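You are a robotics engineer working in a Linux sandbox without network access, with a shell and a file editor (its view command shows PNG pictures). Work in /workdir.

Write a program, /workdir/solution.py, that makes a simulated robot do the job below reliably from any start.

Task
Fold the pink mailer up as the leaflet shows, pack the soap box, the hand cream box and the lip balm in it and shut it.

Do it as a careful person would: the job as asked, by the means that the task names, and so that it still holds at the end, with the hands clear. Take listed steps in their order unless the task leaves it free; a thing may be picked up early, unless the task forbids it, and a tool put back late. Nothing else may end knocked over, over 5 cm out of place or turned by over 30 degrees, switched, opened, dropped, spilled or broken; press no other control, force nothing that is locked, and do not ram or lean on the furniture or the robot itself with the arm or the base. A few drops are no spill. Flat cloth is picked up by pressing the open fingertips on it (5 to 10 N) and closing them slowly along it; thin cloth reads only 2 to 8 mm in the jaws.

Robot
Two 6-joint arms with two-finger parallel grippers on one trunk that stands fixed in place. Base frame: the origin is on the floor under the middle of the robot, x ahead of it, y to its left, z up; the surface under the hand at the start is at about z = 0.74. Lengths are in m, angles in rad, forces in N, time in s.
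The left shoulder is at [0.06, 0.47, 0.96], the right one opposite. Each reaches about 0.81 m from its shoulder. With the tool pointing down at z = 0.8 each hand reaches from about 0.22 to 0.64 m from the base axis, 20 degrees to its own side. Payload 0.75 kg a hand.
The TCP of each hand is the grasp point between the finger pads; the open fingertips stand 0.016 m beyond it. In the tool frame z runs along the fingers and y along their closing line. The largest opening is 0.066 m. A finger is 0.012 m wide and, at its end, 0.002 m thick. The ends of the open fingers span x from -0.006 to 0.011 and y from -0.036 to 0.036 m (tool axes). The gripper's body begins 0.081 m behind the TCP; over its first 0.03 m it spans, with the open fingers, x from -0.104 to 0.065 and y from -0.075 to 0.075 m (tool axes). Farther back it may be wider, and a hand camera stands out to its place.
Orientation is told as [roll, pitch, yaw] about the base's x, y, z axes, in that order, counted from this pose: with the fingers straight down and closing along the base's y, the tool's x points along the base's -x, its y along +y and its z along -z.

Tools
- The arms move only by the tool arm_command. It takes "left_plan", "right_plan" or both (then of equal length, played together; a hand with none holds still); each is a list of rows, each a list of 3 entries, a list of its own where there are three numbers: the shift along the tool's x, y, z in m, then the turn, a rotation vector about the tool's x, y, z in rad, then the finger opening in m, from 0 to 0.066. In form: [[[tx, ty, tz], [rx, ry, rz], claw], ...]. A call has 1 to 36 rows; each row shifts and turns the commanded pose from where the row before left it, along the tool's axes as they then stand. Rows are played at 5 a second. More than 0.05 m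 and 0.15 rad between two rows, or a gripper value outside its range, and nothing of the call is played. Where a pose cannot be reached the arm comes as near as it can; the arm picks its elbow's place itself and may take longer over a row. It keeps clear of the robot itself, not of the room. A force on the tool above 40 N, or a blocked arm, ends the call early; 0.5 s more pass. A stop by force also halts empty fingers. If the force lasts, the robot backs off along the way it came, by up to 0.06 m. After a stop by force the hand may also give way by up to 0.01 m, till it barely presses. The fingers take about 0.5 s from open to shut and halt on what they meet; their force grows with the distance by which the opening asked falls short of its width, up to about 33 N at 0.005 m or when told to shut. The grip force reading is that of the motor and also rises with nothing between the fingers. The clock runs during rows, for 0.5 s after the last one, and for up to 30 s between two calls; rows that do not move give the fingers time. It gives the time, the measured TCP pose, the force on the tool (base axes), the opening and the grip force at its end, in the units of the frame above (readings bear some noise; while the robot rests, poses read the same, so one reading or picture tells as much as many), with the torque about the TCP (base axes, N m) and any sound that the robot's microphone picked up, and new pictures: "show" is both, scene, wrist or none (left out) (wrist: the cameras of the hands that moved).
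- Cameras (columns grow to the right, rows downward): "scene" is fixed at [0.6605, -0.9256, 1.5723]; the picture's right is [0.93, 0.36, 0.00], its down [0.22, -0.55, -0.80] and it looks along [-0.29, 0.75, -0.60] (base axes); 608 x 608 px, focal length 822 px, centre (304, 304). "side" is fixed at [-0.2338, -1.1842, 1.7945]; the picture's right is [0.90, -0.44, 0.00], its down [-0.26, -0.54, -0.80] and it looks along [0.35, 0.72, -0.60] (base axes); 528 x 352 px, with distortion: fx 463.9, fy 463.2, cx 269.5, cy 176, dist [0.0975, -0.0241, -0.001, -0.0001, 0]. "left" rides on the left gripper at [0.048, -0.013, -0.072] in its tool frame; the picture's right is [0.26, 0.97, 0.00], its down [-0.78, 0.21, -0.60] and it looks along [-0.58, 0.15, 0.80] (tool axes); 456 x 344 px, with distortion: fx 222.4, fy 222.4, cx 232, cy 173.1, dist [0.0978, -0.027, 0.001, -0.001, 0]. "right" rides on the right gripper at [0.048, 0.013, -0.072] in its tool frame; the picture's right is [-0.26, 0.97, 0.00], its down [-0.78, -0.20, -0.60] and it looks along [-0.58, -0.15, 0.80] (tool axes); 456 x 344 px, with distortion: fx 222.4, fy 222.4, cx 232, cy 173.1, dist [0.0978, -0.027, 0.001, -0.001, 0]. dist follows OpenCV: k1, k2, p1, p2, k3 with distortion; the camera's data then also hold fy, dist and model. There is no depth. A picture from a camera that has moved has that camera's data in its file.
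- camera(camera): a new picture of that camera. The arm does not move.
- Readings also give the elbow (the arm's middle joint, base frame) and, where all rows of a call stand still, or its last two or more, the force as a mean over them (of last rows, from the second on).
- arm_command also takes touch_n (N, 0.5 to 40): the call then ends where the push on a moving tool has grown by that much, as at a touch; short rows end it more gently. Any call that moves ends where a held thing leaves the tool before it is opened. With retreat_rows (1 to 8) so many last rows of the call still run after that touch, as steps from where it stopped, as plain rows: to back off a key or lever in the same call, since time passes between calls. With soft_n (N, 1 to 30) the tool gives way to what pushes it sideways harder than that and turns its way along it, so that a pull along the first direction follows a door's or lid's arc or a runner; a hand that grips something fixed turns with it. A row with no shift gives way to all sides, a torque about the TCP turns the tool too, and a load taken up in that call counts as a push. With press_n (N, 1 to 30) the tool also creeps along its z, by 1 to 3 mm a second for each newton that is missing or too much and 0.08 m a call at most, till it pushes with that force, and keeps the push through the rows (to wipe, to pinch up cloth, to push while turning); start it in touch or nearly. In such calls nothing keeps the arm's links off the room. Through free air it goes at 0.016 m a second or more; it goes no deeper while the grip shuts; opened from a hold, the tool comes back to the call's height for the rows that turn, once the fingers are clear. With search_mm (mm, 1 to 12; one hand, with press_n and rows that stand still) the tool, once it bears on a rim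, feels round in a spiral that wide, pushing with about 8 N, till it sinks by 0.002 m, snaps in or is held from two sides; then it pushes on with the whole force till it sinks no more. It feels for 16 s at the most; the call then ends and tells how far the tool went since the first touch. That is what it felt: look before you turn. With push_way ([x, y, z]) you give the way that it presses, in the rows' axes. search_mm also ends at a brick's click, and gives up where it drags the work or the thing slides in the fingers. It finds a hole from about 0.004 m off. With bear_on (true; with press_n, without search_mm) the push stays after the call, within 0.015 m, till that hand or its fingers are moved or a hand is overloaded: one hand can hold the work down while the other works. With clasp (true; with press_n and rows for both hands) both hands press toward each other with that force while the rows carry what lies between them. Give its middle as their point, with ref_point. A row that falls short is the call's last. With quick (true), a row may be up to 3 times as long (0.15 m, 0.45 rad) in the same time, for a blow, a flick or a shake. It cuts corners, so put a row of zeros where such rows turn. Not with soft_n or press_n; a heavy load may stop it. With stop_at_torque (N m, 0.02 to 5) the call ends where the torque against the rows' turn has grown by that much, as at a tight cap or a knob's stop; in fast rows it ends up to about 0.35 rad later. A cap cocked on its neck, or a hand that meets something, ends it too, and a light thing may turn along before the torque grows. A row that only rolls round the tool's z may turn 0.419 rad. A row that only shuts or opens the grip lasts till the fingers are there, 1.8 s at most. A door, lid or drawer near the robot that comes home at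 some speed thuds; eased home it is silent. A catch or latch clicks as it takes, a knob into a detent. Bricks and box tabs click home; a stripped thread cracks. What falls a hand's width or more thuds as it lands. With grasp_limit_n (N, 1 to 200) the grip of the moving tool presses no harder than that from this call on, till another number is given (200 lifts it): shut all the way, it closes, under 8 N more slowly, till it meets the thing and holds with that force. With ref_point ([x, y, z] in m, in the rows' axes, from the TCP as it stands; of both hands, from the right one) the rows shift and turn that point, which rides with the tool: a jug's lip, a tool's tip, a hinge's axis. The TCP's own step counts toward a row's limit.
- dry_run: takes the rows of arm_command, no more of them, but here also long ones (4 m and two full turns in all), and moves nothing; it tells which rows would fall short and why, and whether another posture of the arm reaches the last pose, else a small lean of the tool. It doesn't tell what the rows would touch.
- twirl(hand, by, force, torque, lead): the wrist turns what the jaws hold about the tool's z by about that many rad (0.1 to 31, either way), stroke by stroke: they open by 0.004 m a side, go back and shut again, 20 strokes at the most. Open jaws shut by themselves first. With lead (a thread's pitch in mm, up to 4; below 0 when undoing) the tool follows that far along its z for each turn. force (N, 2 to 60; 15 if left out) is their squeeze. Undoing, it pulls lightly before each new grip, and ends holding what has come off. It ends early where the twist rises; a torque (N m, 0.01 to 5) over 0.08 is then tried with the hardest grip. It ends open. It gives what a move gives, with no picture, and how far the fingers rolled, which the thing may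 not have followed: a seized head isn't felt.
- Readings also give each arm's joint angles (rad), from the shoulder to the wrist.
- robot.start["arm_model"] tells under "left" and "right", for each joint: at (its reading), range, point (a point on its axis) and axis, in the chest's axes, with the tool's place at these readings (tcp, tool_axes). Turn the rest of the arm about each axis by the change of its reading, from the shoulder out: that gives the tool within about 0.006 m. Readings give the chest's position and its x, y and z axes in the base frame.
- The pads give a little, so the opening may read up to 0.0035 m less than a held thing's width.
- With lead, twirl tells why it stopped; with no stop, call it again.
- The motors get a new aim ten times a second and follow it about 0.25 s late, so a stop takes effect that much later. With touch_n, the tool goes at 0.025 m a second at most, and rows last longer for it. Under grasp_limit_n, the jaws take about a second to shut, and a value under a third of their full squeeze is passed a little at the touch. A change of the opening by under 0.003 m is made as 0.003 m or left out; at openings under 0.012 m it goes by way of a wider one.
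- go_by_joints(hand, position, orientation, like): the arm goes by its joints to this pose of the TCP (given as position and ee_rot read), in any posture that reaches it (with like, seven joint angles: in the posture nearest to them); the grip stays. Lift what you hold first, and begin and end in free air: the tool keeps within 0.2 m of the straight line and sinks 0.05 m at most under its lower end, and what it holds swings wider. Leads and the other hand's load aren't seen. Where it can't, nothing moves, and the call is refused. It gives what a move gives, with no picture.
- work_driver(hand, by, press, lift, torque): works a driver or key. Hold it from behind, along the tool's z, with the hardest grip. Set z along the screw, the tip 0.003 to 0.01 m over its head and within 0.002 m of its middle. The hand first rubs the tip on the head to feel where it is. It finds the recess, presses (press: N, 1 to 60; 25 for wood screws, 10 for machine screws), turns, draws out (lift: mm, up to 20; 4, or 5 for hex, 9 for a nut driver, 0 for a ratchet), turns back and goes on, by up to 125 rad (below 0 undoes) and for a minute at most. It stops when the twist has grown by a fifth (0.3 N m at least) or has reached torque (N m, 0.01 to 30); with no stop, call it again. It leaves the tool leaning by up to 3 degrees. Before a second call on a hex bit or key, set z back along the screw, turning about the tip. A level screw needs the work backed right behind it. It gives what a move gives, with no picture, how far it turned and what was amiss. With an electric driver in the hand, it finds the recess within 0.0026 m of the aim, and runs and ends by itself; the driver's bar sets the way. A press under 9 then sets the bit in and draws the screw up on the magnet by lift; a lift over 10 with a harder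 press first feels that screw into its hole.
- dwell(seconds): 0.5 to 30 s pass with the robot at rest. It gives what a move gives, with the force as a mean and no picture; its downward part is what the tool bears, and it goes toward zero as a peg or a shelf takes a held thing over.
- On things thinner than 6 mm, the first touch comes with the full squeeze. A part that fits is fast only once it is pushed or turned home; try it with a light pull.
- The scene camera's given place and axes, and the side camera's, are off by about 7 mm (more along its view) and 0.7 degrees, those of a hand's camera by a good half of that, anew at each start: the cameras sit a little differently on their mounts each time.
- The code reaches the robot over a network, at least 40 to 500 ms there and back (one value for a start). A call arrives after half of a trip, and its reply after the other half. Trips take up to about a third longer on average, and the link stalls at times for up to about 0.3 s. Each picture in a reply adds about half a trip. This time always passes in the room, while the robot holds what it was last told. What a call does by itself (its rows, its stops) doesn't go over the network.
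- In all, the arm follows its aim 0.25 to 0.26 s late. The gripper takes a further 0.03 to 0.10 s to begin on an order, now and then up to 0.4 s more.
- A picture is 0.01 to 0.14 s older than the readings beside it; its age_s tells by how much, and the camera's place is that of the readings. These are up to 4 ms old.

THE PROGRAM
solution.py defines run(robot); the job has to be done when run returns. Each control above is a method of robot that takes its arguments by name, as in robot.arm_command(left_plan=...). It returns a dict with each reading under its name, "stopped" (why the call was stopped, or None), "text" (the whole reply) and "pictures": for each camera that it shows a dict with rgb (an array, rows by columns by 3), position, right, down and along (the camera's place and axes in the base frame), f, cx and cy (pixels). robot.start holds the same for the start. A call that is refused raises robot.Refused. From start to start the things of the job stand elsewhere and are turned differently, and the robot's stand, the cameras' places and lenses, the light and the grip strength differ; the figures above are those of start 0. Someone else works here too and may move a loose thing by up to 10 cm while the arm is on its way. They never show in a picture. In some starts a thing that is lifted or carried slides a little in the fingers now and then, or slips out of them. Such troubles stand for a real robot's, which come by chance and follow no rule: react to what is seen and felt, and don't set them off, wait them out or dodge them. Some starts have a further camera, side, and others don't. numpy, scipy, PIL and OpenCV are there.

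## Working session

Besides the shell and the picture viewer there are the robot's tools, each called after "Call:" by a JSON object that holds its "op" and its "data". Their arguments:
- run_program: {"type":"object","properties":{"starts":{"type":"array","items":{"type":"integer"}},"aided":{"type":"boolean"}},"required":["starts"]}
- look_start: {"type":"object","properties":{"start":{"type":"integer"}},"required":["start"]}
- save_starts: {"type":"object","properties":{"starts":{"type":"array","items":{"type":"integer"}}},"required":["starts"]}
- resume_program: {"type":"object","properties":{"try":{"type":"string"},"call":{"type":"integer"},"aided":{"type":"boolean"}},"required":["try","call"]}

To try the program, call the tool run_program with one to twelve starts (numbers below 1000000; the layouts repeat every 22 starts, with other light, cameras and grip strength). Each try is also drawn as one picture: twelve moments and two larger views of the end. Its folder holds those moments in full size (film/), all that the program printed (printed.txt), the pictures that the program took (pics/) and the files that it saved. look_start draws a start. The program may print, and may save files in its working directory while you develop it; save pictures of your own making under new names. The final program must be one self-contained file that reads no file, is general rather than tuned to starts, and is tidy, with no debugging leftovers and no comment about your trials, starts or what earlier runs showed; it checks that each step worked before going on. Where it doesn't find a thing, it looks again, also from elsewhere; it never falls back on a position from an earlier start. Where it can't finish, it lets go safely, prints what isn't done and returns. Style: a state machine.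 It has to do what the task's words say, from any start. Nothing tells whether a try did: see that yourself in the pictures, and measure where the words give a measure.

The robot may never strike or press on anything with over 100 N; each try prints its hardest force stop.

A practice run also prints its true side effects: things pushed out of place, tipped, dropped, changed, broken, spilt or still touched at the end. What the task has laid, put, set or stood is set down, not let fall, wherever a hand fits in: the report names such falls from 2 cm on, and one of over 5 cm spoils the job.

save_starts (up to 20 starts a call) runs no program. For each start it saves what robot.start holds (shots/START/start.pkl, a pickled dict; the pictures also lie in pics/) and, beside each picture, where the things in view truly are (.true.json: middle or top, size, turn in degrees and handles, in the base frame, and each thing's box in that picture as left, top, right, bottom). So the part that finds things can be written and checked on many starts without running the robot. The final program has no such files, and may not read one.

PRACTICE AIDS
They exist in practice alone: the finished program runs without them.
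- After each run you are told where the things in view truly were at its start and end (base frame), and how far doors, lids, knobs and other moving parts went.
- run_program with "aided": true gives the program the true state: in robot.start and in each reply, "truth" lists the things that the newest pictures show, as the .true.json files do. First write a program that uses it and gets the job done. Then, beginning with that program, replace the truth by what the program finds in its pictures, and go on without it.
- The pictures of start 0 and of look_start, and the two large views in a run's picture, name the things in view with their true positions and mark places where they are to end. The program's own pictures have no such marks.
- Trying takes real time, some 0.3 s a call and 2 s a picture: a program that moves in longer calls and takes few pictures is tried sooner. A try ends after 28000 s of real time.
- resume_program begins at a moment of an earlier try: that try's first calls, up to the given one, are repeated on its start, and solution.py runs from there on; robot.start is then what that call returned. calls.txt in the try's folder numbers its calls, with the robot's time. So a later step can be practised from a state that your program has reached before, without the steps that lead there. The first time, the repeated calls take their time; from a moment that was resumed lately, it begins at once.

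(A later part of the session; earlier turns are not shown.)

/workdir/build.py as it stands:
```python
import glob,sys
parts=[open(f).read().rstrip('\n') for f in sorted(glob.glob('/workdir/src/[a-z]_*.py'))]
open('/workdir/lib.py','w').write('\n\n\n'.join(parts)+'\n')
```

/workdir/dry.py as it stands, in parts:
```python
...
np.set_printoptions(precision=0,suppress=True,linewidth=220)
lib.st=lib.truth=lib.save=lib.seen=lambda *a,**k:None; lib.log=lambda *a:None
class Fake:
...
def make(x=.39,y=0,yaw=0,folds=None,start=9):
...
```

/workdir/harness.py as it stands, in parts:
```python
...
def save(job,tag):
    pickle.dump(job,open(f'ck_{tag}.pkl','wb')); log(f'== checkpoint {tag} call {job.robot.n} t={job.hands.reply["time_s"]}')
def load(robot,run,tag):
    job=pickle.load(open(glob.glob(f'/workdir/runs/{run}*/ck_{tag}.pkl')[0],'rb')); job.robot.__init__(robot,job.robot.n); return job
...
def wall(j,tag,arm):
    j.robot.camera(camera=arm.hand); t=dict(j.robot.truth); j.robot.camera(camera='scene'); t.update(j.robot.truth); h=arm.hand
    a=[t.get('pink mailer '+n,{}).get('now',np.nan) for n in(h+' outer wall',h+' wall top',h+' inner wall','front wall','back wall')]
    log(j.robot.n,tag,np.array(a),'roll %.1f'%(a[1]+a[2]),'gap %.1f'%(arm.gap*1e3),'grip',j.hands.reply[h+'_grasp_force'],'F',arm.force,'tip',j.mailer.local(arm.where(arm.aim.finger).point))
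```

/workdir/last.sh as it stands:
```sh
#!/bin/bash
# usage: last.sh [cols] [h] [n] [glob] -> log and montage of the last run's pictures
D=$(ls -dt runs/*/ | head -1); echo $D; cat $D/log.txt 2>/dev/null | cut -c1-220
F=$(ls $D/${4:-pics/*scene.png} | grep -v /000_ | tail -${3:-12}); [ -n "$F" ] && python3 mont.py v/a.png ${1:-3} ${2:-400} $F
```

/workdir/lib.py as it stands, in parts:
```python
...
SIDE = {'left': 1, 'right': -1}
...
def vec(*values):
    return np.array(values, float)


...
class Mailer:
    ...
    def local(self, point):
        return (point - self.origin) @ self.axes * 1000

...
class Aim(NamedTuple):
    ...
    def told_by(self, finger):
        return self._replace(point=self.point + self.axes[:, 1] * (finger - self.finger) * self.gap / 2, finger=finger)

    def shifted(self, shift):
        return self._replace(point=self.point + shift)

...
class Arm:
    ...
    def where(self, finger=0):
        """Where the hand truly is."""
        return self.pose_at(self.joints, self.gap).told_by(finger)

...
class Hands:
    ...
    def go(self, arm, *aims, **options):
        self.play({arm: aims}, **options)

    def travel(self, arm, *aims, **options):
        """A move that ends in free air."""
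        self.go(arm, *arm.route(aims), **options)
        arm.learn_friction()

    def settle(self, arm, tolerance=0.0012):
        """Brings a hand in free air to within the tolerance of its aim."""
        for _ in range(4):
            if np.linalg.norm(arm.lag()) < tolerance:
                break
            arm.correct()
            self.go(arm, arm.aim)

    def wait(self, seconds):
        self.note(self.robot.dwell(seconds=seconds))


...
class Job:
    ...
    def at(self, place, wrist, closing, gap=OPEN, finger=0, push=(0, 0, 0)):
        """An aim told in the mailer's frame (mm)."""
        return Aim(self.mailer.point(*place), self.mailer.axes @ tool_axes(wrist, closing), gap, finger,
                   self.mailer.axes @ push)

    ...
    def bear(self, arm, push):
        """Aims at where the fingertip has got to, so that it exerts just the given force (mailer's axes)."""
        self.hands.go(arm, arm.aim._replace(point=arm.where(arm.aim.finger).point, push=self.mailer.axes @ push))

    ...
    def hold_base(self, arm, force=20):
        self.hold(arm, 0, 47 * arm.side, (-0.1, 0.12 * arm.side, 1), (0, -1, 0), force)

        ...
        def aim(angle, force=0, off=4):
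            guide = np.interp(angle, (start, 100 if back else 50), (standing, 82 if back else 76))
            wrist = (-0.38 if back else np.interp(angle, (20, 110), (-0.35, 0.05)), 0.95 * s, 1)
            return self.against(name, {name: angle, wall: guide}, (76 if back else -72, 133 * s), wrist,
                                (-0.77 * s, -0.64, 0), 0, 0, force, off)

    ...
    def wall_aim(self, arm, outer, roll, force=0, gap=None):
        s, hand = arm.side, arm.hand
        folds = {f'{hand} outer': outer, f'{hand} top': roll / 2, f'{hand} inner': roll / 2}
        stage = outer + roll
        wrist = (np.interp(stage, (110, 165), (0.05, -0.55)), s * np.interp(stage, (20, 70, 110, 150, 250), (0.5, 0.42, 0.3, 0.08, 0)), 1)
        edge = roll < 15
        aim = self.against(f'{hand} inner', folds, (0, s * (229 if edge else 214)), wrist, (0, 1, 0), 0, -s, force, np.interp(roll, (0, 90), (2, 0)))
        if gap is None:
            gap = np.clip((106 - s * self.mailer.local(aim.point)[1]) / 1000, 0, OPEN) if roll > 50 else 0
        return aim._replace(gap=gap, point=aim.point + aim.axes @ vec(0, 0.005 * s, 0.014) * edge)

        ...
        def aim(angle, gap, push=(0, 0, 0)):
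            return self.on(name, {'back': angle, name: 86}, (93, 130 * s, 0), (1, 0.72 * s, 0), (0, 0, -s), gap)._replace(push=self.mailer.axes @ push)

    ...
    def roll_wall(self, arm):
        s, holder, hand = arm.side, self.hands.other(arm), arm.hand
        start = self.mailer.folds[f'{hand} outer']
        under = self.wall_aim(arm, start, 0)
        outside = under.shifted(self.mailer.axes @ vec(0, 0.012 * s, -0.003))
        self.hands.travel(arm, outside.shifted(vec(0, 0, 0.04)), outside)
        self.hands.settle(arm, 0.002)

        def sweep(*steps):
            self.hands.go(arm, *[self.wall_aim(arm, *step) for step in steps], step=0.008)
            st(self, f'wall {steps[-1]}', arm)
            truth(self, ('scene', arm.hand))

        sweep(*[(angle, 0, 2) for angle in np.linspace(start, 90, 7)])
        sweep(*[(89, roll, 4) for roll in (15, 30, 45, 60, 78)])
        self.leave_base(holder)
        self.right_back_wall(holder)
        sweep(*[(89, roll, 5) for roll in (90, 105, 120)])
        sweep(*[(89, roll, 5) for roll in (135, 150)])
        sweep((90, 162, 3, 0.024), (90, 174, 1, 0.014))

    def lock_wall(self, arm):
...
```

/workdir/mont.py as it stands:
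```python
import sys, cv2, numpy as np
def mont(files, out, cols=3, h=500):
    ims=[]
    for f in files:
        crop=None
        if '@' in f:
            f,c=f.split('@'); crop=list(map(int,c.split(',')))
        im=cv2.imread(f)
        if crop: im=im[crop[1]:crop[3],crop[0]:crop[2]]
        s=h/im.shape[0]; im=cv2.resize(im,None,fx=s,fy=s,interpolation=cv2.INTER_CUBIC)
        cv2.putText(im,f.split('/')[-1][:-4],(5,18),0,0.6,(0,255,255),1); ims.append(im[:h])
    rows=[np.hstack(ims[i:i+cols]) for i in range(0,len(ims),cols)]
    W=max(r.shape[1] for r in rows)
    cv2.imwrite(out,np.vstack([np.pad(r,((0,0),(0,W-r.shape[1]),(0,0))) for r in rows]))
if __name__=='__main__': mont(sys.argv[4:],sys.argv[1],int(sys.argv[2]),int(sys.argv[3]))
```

Call:
{"op": "resume_program", "data": {"try": "039_start9", "call": 283, "aided": true}}

```text
start 9: the program crashed; ended at 517 s after 20 calls; force stops 1, the hardest at 40 N; side effects: giveaway is still touched; giveaway left side is still touched; giveaway left inner is still touched; picture: runs/042_start9/film.png
truly, at the start (base frame, m): pink mailer middle [0.342, 0.004, 0.741], turned -90.0 degrees; soap box middle [0.456, -0.199, 0.748], turned -177.0 degrees; pink mailer inside top [0.346, 0.005, 0.743], turned -90.0 degrees; hand cream box middle [0.344, -0.295, 0.748], turned 63.0 degrees; lip balm middle [0.6, 0.242, 0.748], turned 17.0 degrees; caddy handle middle [0.375, -0.405, 0.812], turned -180.0 degrees; pink mailer left outer wall middle [0.342, 0.134, 0.741], turned to -0.0 degrees (shut 90.0, open 0.0); pink mailer left wall top middle [0.341, 0.169, 0.741], turned to 0.0 degrees (shut 90.0, open 0.0); pink mailer left front ear middle [0.255, 0.124, 0.741], turned to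 -0.0 degrees (shut 90.0, open 0.0); pink mailer left inner wall middle [0.341, 0.204, 0.741], turned to 0.0 degrees (shut 90.0, open 0.0); pink mailer left back ear middle [0.428, 0.125, 0.741], turned to 0.0 degrees (shut 90.0, open 0.0); pink mailer right inner wall middle [0.344, -0.195, 0.741], turned to 0.0 degrees (shut 90.0, open 0.0); pink mailer right wall top middle [0.343, -0.16, 0.741], turned to 0.0 degrees (shut 90.0, open 0.0); pink mailer front wall middle [0.255, 0.004, 0.741], turned to 0.0 degrees (shut 90.0, open 0.0); pink mailer right back ear middle [0.43, -0.115, 0.741], turned to 0.0 degrees (shut 90.0, open 0.0); pink mailer back wall middle [0.431, 0.005, 0.741], turned to -0.0 degrees (shut 90.0, open 0.0)
truly, at the end (base frame, m): pink mailer middle [0.395, 0.003, 0.741], turned -90.0 degrees; soap box middle [0.481, -0.202, 0.748], turned 177.0 degrees; pink mailer inside top [0.399, 0.003, 0.743], turned -90.0 degrees; hand cream box middle [0.344, -0.295, 0.748], turned 63.0 degrees; lip balm middle [0.6, 0.242, 0.748], turned 17.0 degrees; pink mailer left outer wall middle [0.395, 0.101, 0.773], turned to 90.0 degrees (shut 90.0, open 0.0); pink mailer left inner wall middle [0.395, 0.095, 0.776], turned to 109.9 degrees (shut 90.0, open 0.0); pink mailer left front ear middle [0.359, 0.098, 0.775], turned to 89.5 degrees (shut 90.0, open 0.0); pink mailer left back ear middle [0.426, 0.098, 0.771], turned to 89.6 degrees (shut 90.0, open 0.0); pink mailer left wall top middle [0.395, 0.098, 0.806], turned to 70.1 degrees (shut 90.0, open 0.0); pink mailer right front ear middle [0.359, -0.093, 0.775], turned to 88.1 degrees (shut 90.0, open 0.0); pink mailer front wall middle [0.334, 0.003, 0.772], turned to 82.5 degrees (shut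 90.0, open 0.0); pink mailer lid middle [0.453, 0.003, 0.859], turned to -4.8 degrees (shut 90.0, open 0.0); pink mailer right lid wing middle [0.453, -0.107, 0.86], turned to 1.1 degrees (shut 90.0, open 0.0); pink mailer back wall middle [0.451, 0.003, 0.773], turned to 91.3 degrees (shut 90.0, open 0.0); pink mailer left lid wing middle [0.45, 0.113, 0.86], turned to 9.1 degrees (shut 90.0, open 0.0)
truly, parts that move: pink mailer left outer wall turns from 90 (shut) to 0 (open) degrees: -0 at the start, -0 to 90 on the way, 90 at the end; pink mailer left wall top turns from 90 (shut) to 0 (open) degrees: 0 at the start, 0 to 72.6 on the way, 70.1 at the end; pink mailer left front ear turns from 90 (shut) to 0 (open) degrees: -0 at the start, -0 to 89.6 on the way, 89.5 at the end; pink mailer left inner wall turns from 90 (shut) to 0 (open) degrees: 0 at the start, 0 to 111.1 on the way, 109.9 at the end; pink mailer left back ear turns from 90 (shut) to 0 (open) degrees: 0 at the start, 0 to 89.6 on the way, 89.6 at the end; pink mailer right inner wall turns from 90 (shut) to 0 (open) degrees: 0 at the start, 0 to 0 on the way, 0 at the end; pink mailer right wall top turns from 90 (shut) to 0 (open) degrees: 0 at the start, 0 to 0.3 on the way, 0.3 at the end; pink mailer front wall turns from 90 (shut) to 0 (open) degrees: 0 at the start, 0 to 82.5 on the way, 82.5 at the end
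Traceback (most recent call last):
  File "solution.py", line 12, in run
    j.bear(L,(0,0,-f)); H.wait(1); wall(j,f'down {f}',L)
    ~~~~~~^^^^^^^^^^^^
  File "/workdir/lib.py", line 767, in bear
    self.hands.go(arm, arm.aim._replace(point=arm.where(arm.aim.finger).point, push=self.mailer.axes @ push))
    ~~~~~~~~~~~~~^^^^^^^^^^^^^^^^^^^^^^^^^^^^^^^^^^^^^^^^^^^^^^^^^^^^^^^^^^^^^^^^^^^^^^^^^^^^^^^^^^^^^^^^^^^^
  File "/workdir/lib.py", line 590, in go
    self.play({arm: aims}, **options)
    ~~~~~~~~~^^^^^^^^^^^^^^^^^^^^^^^^
  File "/workdir/lib.py", line 584, in play
    raise Blocked(trouble)
lib.Blocked: stopped in row 1 (left hand): the force on the tool passed its limit at 40 N (the readings are from after the stop); the commanded pose is now the measured one
```

```bash
cd /workdir && ./last.sh 2 700 2 'pics/*right.png' | tail -20
```

```text
runs/042_start9/
286 clamp [ 90.   69.2 110.8  82.3  91.4] roll 180.0 gap 8.6 grip 15.4 F [1.6 0.7 3.3] tip [ 3.1 94.9 20. ]
294 down 14 [ 90.   69.4 110.7  82.4  91.3] roll 180.1 gap 8.4 grip 14.3 F [-1.2 -0.2 18.7] tip [ 3.3 93.1 20.6]
298 down 22 [ 90.   69.9 110.1  82.5  91.3] roll 180.0 gap 8.6 grip 15.3 F [ 2.2 -4.4 18.6] tip [ 2.4 94.2 15.8]
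302 down 28 [ 90.   70.4 109.7  82.5  91.3] roll 180.1 gap 8.4 grip 15.4 F [ 3.5 -5.3 18.6] tip [-0.4 95.2  5. ]
  #303 STOP stopped in row 1 (left hand): the force on the tool passed its limit at 40 N (the readings [-0.4, 0.8, 5.2] [-0.8, -0.3, 0.4]
```

View /workdir/v/a.png

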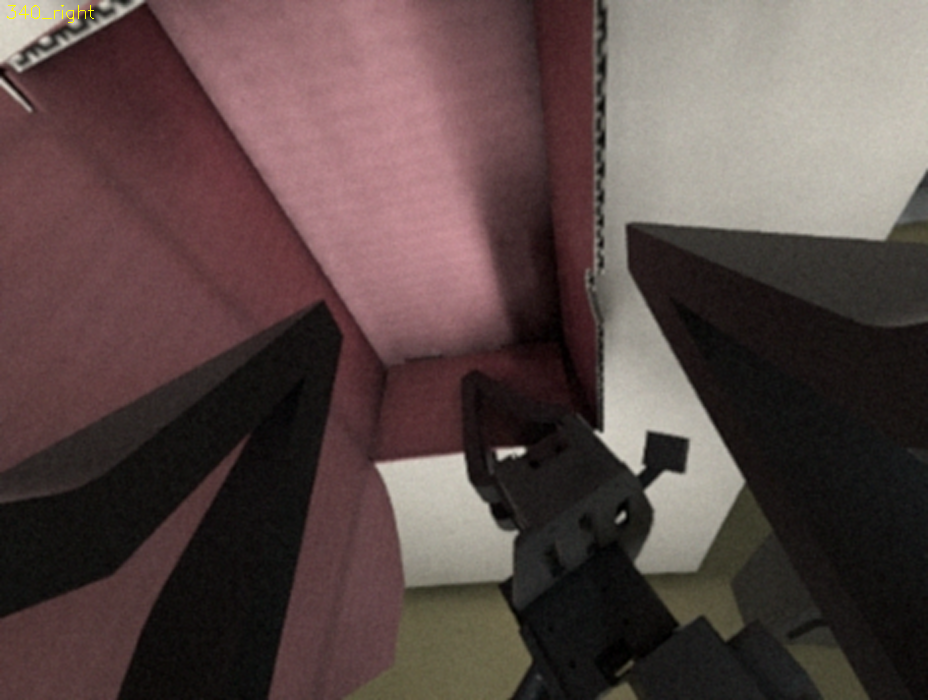

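```bash
cd /workdir && cat > solution.py <<'EOF'
import sys; sys.path.insert(0,'/workdir')
from lib import *
from harness import *
def run(robot):
    j=load(robot,'039','rolled'); H=j.hands; L,R=j.left,j.right
    C=j.wall_aim(L,90,180,0,0.009).told_by(0)
    H.go(L,C._replace(gap=0),rest=8,grasp_limit_n=200); wall(j,'clamp',L)
    H.go(R, R.aim._replace(push=vec(0,0,0)), R.aim._replace(push=vec(0,0,0),gap=.03), rest=2)
    H.go(R, R.aim.shifted(-0.07*R.aim.axes[:,2]))
    j.bear(L,(0,0,-10)); wall(j,'down',L)
    A=lambda u,w,f=0:j.at((u,-50,w),(-.6,-.05,1),(0,1,0),0,0,(f,0,-f*.3))
    H.travel(R,A(-85,100),A(-80,48)); H.settle(R,.002)
    for u,f in((-66,3),(-61,6)):
        H.go(R,A(u,48,f),step=.004,rest=3); wall(j,f'push {f}',L)
    for f in (16,20,22,24):
        j.bear(L,(0,0,-f)); H.wait(1); wall(j,f'down {f}',L)
        if j.mailer.local(L.where().point)[2]<10: break
    H.go(R,A(-80,48),A(-85,100)); j.bear(L,(0,0,0))
    for g in (.013,.02,.04):
        H.go(L,L.aim._replace(gap=g),rest=5); wall(j,f'gap {g}',L)
EOF
```

```text
(no output)
```

Call:
{"op": "resume_program", "data": {"try": "039_start9", "call": 283, "aided": true}}

```text
start 9: the program ran to its end; ended at 528 s after 38 calls; force stops 0; side effects: giveaway left side is still touched; giveaway left inner is still touched; picture: runs/043_start9/film.png
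truly, at the start (base frame, m): pink mailer middle [0.342, 0.004, 0.741], turned -90.0 degrees; soap box middle [0.456, -0.199, 0.748], turned -177.0 degrees; pink mailer inside top [0.346, 0.005, 0.743], turned -90.0 degrees; hand cream box middle [0.344, -0.295, 0.748], turned 63.0 degrees; lip balm middle [0.6, 0.242, 0.748], turned 17.0 degrees; caddy handle middle [0.375, -0.405, 0.812], turned -180.0 degrees; pink mailer left outer wall middle [0.342, 0.134, 0.741], turned to -0.0 degrees (shut 90.0, open 0.0); pink mailer left wall top middle [0.341, 0.169, 0.741], turned to 0.0 degrees (shut 90.0, open 0.0); pink mailer left front ear middle [0.255, 0.124, 0.741], turned to -0.0 degrees (shut 90.0, open 0.0); pink mailer left inner wall middle [0.341, 0.204, 0.741], turned to 0.0 degrees (shut 90.0, open 0.0); pink mailer left back ear middle [0.428, 0.125, 0.741], turned to 0.0 degrees (shut 90.0, open 0.0); pink mailer right inner wall middle [0.344, -0.195, 0.741], turned to 0.0 degrees (shut 90.0, open 0.0); pink mailer right wall top middle [0.343, -0.16, 0.741], turned to 0.0 degrees (shut 90.0, open 0.0); pink mailer front wall middle [0.255, 0.004, 0.741], turned to 0.0 degrees (shut 90.0, open 0.0); pink mailer right back ear middle [0.43, -0.115, 0.741], turned to 0.0 degrees (shut 90.0, open 0.0); pink mailer back wall middle [0.431, 0.005, 0.741], turned to -0.0 degrees (shut 90.0, open 0.0)
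truly, at the end (base frame, m): pink mailer middle [0.401, 0.015, 0.741], turned -90.0 degrees; soap box middle [0.495, -0.198, 0.748], turned 180.0 degrees; pink mailer inside top [0.405, 0.015, 0.743], turned -90.0 degrees; hand cream box middle [0.344, -0.295, 0.748], turned 63.0 degrees; lip balm middle [0.6, 0.242, 0.748], turned 17.0 degrees; pink mailer left inner wall middle [0.4, 0.092, 0.783], turned to 90.9 degrees (shut 90.0, open 0.0); pink mailer left outer wall middle [0.4, 0.114, 0.773], turned to 87.8 degrees (shut 90.0, open 0.0); pink mailer left front ear middle [0.368, 0.109, 0.772], turned to 89.5 degrees (shut 90.0, open 0.0); pink mailer left wall top middle [0.4, 0.112, 0.806], turned to 57.5 degrees (shut 90.0, open 0.0); pink mailer front wall middle [0.344, 0.014, 0.773], turned to 89.0 degrees (shut 90.0, open 0.0); pink mailer back wall middle [0.462, 0.015, 0.773], turned to 82.4 degrees (shut 90.0, open 0.0); pink mailer right front ear middle [0.37, -0.081, 0.772], turned to 88.0 degrees (shut 90.0, open 0.0); pink mailer left lid wing middle [0.473, 0.125, 0.859], turned to 9.2 degrees (shut 90.0, open 0.0); pink mailer lid middle [0.477, 0.015, 0.858], turned to -4.7 degrees (shut 90.0, open 0.0); pink mailer right back ear middle [0.438, -0.084, 0.775], turned to 81.0 degrees (shut 90.0, open 0.0); pink mailer right outer wall middle [0.402, -0.115, 0.741], turned to -0.0 degrees (shut 90.0, open 0.0)
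truly, parts that move: pink mailer left outer wall turns from 90 (shut) to 0 (open) degrees: -0 at the start, -0 to 90 on the way, 87.8 at the end; pink mailer left wall top turns from 90 (shut) to 0 (open) degrees: 0 at the start, 0 to 72.6 on the way, 57.5 at the end; pink mailer left front ear turns from 90 (shut) to 0 (open) degrees: -0 at the start, -0 to 89.6 on the way, 89.5 at the end; pink mailer left inner wall turns from 90 (shut) to 0 (open) degrees: 0 at the start, 0 to 111 on the way, 90.9 at the end; pink mailer left back ear turns from 90 (shut) to 0 (open) degrees: 0 at the start, 0 to 0 on the way, 0 at the end; pink mailer right inner wall turns from 90 (shut) to 0 (open) degrees: 0 at the start, 0 to 0 on the way, 0 at the end; pink mailer right wall top turns from 90 (shut) to 0 (open) degrees: 0 at the start, 0 to 0.3 on the way, 0.3 at the end; pink mailer front wall turns from 90 (shut) to 0 (open) degrees: 0 at the start, 0 to 91.2 on the way, 89 at the end
```

```bash
cd /workdir && ./last.sh 2 700 2 'pics/*right.png' | tail -20
```

```text
runs/043_start9/
286 clamp [ 90.   69.2 110.8  82.3  91.4] roll 180.0 gap 8.6 grip 15.4 F [1.6 0.7 3.3] tip [ 3.1 94.9 20. ]
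291 down [ 90.   69.1 110.9  82.4  91.3] roll 180.0 gap 8.4 grip 14.7 F [-0.6  0.5 16.1] tip [ 2.5 93.9 19.7]
295 push 3 [ 90.   69.3 110.7  89.2  91.3] roll 180.0 gap 8.4 grip 14.4 F [-1.7  0.1 15.7] tip [ 2.5 93.9 19.7]
298 push 6 [ 90.   69.5 110.5  90.8  91.3] roll 180.0 gap 8.6 grip 15.3 F [-0.5 -1.1 14.7] tip [ 3.3 94.9 19.5]
302 down 16 [ 90.   69.7 110.4  91.2  91.3] roll 180.1 gap 8.6 grip 15.5 F [-0.2 -0.5 18.6] tip [ 3.5 94.6 18.7]
306 down 20 [ 90.   69.9 110.1  91.2  91.3] roll 180.0 gap 8.6 grip 15.5 F [ 2.3 -3.  18.8] tip [ 3.2 95.  14.4]
310 down 22 [ 90.   70.1 109.9  91.2  91.3] roll 180.0 gap 8.6 grip 15.5 F [ 2.5 -3.6 18.7] tip [ 2.8 95.1  9. ]
315 gap 0.013 [ 89.8  67.9 108.4  91.1  91.2] roll 176.3 gap 13.0 grip 0.9 F [ 0.1 -1.1 -0.8] tip [ 6.6 91.8 12.3]
318 gap 0.02 [ 89.3  65.3 103.9  90.9  82.5] roll 169.2 gap 20.3 grip 1.5 F [ 0.3 -1.   1.2] tip [ 6.6 91.6 12.3]
321 gap 0.04 [87.8 57.5 90.9 89.  82.4] roll 148.4 gap 40.5 grip 0.8 F [ 0.5 -1.6  0. ] tip [ 6.8 90.8 12.4]ls: cannot access 'runs/043_start9//pics/*right.png': No such file or directory
```

```bash
cd /workdir
python3 - <<'EOF'
p='src/f_job.py'; s=open(p).read()
s=s.replace("""        folds = {f'{hand} outer': outer, f'{hand} top': roll / 2, f'{hand} inner': roll / 2}""","""        top = min(0.82 * roll, 90)
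        folds = {f'{hand} outer': outer, f'{hand} top': top, f'{hand} inner': roll - top}""")
s=s.replace("(0, s * (229 if edge else 214))","(0, s * (229 if edge else np.interp(roll, (120, 165), (190, 218))))")
s=s.replace("aim.axes @ vec(0, 0.005 * s, 0.014) * edge)","aim.axes @ vec(0, (0.38 * depth - 0.001) * s, depth) * edge)")
s=s.replace("        edge = roll < 15\n","        edge, depth = roll < 15, np.interp(outer, (30, 80), (0.014, 0.038))\n")
s=s.replace("""        sweep(*[(89, roll, 4) for roll in (15, 30, 45, 60, 78)])""","""        sweep(*[(89, roll, 7) for roll in (15, 30, 45)])
        sweep(*[(89, roll, 8) for roll in (60, 75)])""")
s=s.replace("""        sweep(*[(89, roll, 5) for roll in (90, 105, 120)])
        sweep(*[(89, roll, 5) for roll in (135, 150)])
        sweep((90, 162, 3, 0.024), (90, 174, 1, 0.014))
""","""        save(self, 'half')

    def roll_rest(self, arm):
        def sweep(*steps):
            self.hands.go(arm, *[self.wall_aim(arm, *step) for step in steps], step=0.004)
            wall(self, f'wall {steps[-1]}', arm)

        sweep((89, 90, 10), (89, 105, 11))
        sweep((89, 120, 10))
        sweep((89, 135, 8))
        sweep((89, 150, 6))
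        sweep((90, 162, 3, 0.024))
        sweep((90, 174, 1, 0.014))
        self.hands.go(arm, self.wall_aim(arm, 90, 180, 0, 0.009).told_by(0)._replace(gap=0), rest=6)
        wall(self, 'clamped', arm)
        for gap in 0.013, 0.02:
            self.hands.go(arm, arm.aim._replace(gap=gap), rest=5)
            wall(self, f'gap {gap}', arm)
""")
open(p,'w').write(s)
EOF
cat src/z_dev.py; python3 build.py; python3 - <<'EOF'
import dry,clear,lib; from lib import *
lib.wall=lambda *a:None
F={'back':70,'lid':-3,'left wing':10,'front':81,'left outer':15}|{f'{h} {w} ear':88 for h in SIDE for w in('front','back')}
j=dry.make(y=.005,folds=F); L,R=j.left,j.right
j.hold_base(R); j.roll_wall(L); j.roll_rest(L)
EOF
cat > solution.py <<'EOF'
import sys; sys.path.insert(0,'/workdir')
from lib import *
from harness import *
def run(robot):
    j=load(robot,'036','flap1')
    j.roll_wall(j.left); j.roll_rest(j.left)
EOF
```

```text
from harness import st, truth, save, log, seen
sweep:1047 l  [40. 28. 94. 23. 49. 27.]  f-|L.inner -1, f+|L.inner 5
sweep:1047 l  [50. 29. 93. -4. 44. 52.]  f-|L.inner 3
sweep:1047 l  [ 57.  29. 100. -37.  38.  83.]  f-tip|L.inner -1
right_back_wall:1031 r  [ 50.  38.  85. -14.  46.  55.]  f+tip|R.back ear -2, f-tip|R.back ear -2, f+|R.back ear -1, f-|R.back ear -1
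right_back_wall:1033 r  [ 58.  36. 100. -55.  35.  98.]  f+tip|R.back ear -1, f-tip|R.back ear -1, f+|R.back ear -1, f-|R.back ear -1
sweep:1060 l  [ 58.  31.  99. -39.  38.  86.]  f-tip|L.inner -1
sweep:1060 l  [ 58.  32.  99. -40.  38.  87.]  f-tip|L.inner -1, f+|L.outer 6
sweep:1060 l  [ 58.  34.  98. -40.  38.  88.]  f-tip|L.inner -1, f+|L.outer 5
sweep:1060 l  [ 59.  36.  98. -42.  38.  90.]  f-tip|L.inner -1, f-|L.inner 4, f+|L.outer 5
sweep:1060 l  [ 59.  37.  97. -43.  37.  92.]  f+|L.outer -1, f+|L.top 1, f+|L.front ear 1, f-|L.inner 3, f+|L.back ear 3
sweep:1060 l  [ 58.  37.  99. -44.  36.  93.]  f+|L.outer -1, f+tip|L.outer -1, f+|L.top 0, f+|L.front ear 0, f-|L.inner 1
roll_rest:1069 l  [ 58.  37.  99. -44.  36.  93.]  f+|L.top -1, f-|L.top -1, f-tip|L.inner -1, f+tip|L.outer -1, f+|L.outer -1
roll_rest:1072 l  [ 58.  37.  99. -44.  36.  93.]  f+|L.front ear -1, f-|L.front ear 3, f+|L.back ear 3, f-|L.back ear 5
roll_rest:1072 l  [ 58.  37.  99. -44.  36.  93.]  f+|L.front ear 4, f+|L.back ear 5
```

```bash
cd /workdir && echo "from harness import st, truth, save, log, seen, wall as wlog" > src/z_dev.py && sed -i 's/^\( *\)wall(self, /\1wlog(self, /' src/f_job.py && sed -i 's/lib.st=lib.truth=/lib.wlog=lib.st=lib.truth=/' dry.py && python3 build.py && python3 -c "import lib"
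```

```text
(no output)
```

Call:
{"op": "resume_program", "data": {"try": "036_start9", "call": 258, "aided": true}}

```text
start 9: the program ran to its end; ended at 509 s after 46 calls; force stops 0; side effects: giveaway right back ear is still touched; giveaway left inner is still touched; picture: runs/044_start9/film.png
truly, at the start (base frame, m): pink mailer middle [0.342, 0.004, 0.741], turned -90.0 degrees; soap box middle [0.456, -0.199, 0.748], turned -177.0 degrees; pink mailer inside top [0.346, 0.005, 0.743], turned -90.0 degrees; hand cream box middle [0.344, -0.295, 0.748], turned 63.0 degrees; lip balm middle [0.6, 0.242, 0.748], turned 17.0 degrees; caddy handle middle [0.375, -0.405, 0.812], turned -180.0 degrees; pink mailer left outer wall middle [0.342, 0.134, 0.741], turned to -0.0 degrees (shut 90.0, open 0.0); pink mailer left wall top middle [0.341, 0.169, 0.741], turned to 0.0 degrees (shut 90.0, open 0.0); pink mailer left front ear middle [0.255, 0.124, 0.741], turned to -0.0 degrees (shut 90.0, open 0.0); pink mailer left inner wall middle [0.341, 0.204, 0.741], turned to 0.0 degrees (shut 90.0, open 0.0); pink mailer left back ear middle [0.428, 0.125, 0.741], turned to 0.0 degrees (shut 90.0, open 0.0); pink mailer right inner wall middle [0.344, -0.195, 0.741], turned to 0.0 degrees (shut 90.0, open 0.0); pink mailer right wall top middle [0.343, -0.16, 0.741], turned to 0.0 degrees (shut 90.0, open 0.0); pink mailer front wall middle [0.255, 0.004, 0.741], turned to 0.0 degrees (shut 90.0, open 0.0); pink mailer right back ear middle [0.43, -0.115, 0.741], turned to 0.0 degrees (shut 90.0, open 0.0); pink mailer back wall middle [0.431, 0.005, 0.741], turned to -0.0 degrees (shut 90.0, open 0.0)
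truly, at the end (base frame, m): pink mailer middle [0.395, 0.003, 0.741], turned -91.0 degrees; soap box middle [0.479, -0.202, 0.748], turned 177.0 degrees; hand cream box middle [0.344, -0.295, 0.748], turned 63.0 degrees; lip balm middle [0.6, 0.242, 0.748], turned 17.0 degrees; pink mailer left outer wall middle [0.396, 0.101, 0.773], turned to 89.6 degrees (shut 90.0, open 0.0); pink mailer left inner wall middle [0.396, 0.091, 0.776], turned to 105.4 degrees (shut 90.0, open 0.0); pink mailer right back ear middle [0.424, -0.094, 0.771], turned to 86.0 degrees (shut 90.0, open 0.0); pink mailer left front ear middle [0.36, 0.098, 0.775], turned to 89.5 degrees (shut 90.0, open 0.0); pink mailer left wall top middle [0.396, 0.098, 0.806], turned to 66.8 degrees (shut 90.0, open 0.0); pink mailer left back ear middle [0.426, 0.098, 0.771], turned to 89.5 degrees (shut 90.0, open 0.0); pink mailer right front ear middle [0.358, -0.092, 0.775], turned to 88.1 degrees (shut 90.0, open 0.0); pink mailer right outer wall middle [0.393, -0.127, 0.742], turned to 0.0 degrees (shut 90.0, open 0.0); pink mailer right lid wing middle [0.451, -0.108, 0.86], turned to 1.1 degrees (shut 90.0, open 0.0); pink mailer right wall top middle [0.392, -0.162, 0.742], turned to 0.3 degrees (shut 90.0, open 0.0); pink mailer front wall middle [0.334, 0.004, 0.772], turned to 82.3 degrees (shut 90.0, open 0.0); pink mailer back wall middle [0.45, 0.002, 0.773], turned to 91.4 degrees (shut 90.0, open 0.0)
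truly, parts that move: pink mailer left outer wall turns from 90 (shut) to 0 (open) degrees: -0 at the start, -0 to 92.7 on the way, 89.6 at the end; pink mailer left wall top turns from 90 (shut) to 0 (open) degrees: 0 at the start, -0.1 to 73.6 on the way, 66.8 at the end; pink mailer left front ear turns from 90 (shut) to 0 (open) degrees: -0 at the start, -0 to 106.9 on the way, 89.5 at the end; pink mailer left inner wall turns from 90 (shut) to 0 (open) degrees: 0 at the start, 0 to 111 on the way, 105.4 at the end; pink mailer left back ear turns from 90 (shut) to 0 (open) degrees: 0 at the start, 0 to 100 on the way, 89.5 at the end; pink mailer right inner wall turns from 90 (shut) to 0 (open) degrees: 0 at the start, 0 to 0 on the way, -0 at the end; pink mailer right wall top turns from 90 (shut) to 0 (open) degrees: 0 at the start, 0 to 0.3 on the way, 0.3 at the end; pink mailer front wall turns from 90 (shut) to 0 (open) degrees: 0 at the start, 0 to 82.3 on the way, 82.3 at the end
```

```bash
cd /workdir && ./last.sh 4 380 8 | tail -24
```

```text
runs/044_start9/
#262 wall (np.float64(90.0), 0, 2) l tip [ -3.8 100.1  91.5] lag [1.7 1.4 0.5] F [-1.   2.8  0.8] gap 0.0
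  #264 T: ([0.395, 0.004, 0.741], 0, 0) L.inner 6, L.top 19, R.front ear 88, R.back ear 81, L.outer 83, front 81, L.front ear 93, L.back ear 86, back 69, L.lid wing 10
#265 wall (89, 45, 7) l tip [-7.2 73.  84.8] lag [7.1 8.8 2.7] F [0.9 0.  2.6] gap 0.0
  #267 T: ([0.395, 0.004, 0.741], 0, 0) L.inner 13, L.top 39, R.front ear 88, R.back ear 81, L.outer 93, L.front ear 107, front 81, L.back ear 100, back 69, L.lid wing 10
#268 wall (89, 75, 8) l tip [-6.6 66.1 70.9] lag [6.3 6.6 4.7] F [-0.7 -1.3  4.4] gap 33.5
  #270 T: ([0.395, 0.004, 0.741], 0, 0) L.top 61, L.inner 32, R.front ear 88, L.outer 89, L.front ear 93, R.back ear 81, L.back ear 98, front 81, back 69
#274 ear pinched r tip [ 35.5 -96.5  48.1] lag [ 0.6 -0.9 -0.3] F [-2.4 -0.6  1.3] gap 1.9
#275 upright r tip [ 17.3 -96.1  34.9] lag [ 4.1 -1.4  3. ] F [-0.1  0.6 12.1] gap 2.2
  #277 T: ([0.394, 0.003, 0.741], -1, 0) L.top 66, R.back ear 86, L.inner 32, R.front ear 88, L.outer 88, L.front ear 93, L.back ear 89, R.lid wing 1, L.lid wing -2, back 92
== checkpoint half call 277 t=490.9
280 wall (89, 105, 11) [88.2 73.3 73.   nan  nan] roll 146.3 gap 33.5 grip 1.3 F [-1.  -2.2  4.2] tip [-6.4 75.2 49.9]
283 wall (89, 120, 10) [88.6 73.5 83.6  nan  nan] roll 157.1 gap 33.8 grip 1.4 F [-2.5 -2.1  3.7] tip [-3.8 79.9 43.6]
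286 wall (89, 135, 8) [88.9 72.  90.   nan  nan] roll 162.0 gap 37.3 grip 0.7 F [-1.6  0.2  3.3] tip [-0.9 78.9 34. ]
289 wall (89, 150, 6) [88.9 70.8 92.4  nan  nan] roll 163.2 gap 37.0 grip 0.6 F [-1.8  0.3  3. ] tip [ 2.2 77.3 24.8]
292 wall (90, 162, 3, 0.024) [89.1 70.  97.1 81.5  nan] roll 167.1 gap 24.0 grip 0.5 F [-0.6  0.9  1.5] tip [ 3.7 78.4 17.7]
295 wall (90, 174, 1, 0.014) [ 89.6  70.1 105.3   nan  91.4] roll 175.4 gap 13.2 grip 6.3 F [ 0.  -1.   5.7] tip [ 3.6 85.7 16. ]
298 clamped [ 90.   69.  111.    nan  91.4] roll 180.0 gap 8.6 grip 10.4 F [ 1.5 -1.   1. ] tip [ 3.3 94.4 15. ]
301 gap 0.013 [ 89.9  67.7 108.3   nan  91.4] roll 176.0 gap 13.0 grip 0.6 F [ 1.2 -2.1 -0.8] tip [ 1.6 92.6 15.1]
304 gap 0.02 [ 89.7  66.8 105.4  82.3  91.4] roll 172.2 gap 20.3 grip 0.3 F [ 1.7 -1.2 -0.8] tip [ 0.2 92.9 13.9]
```

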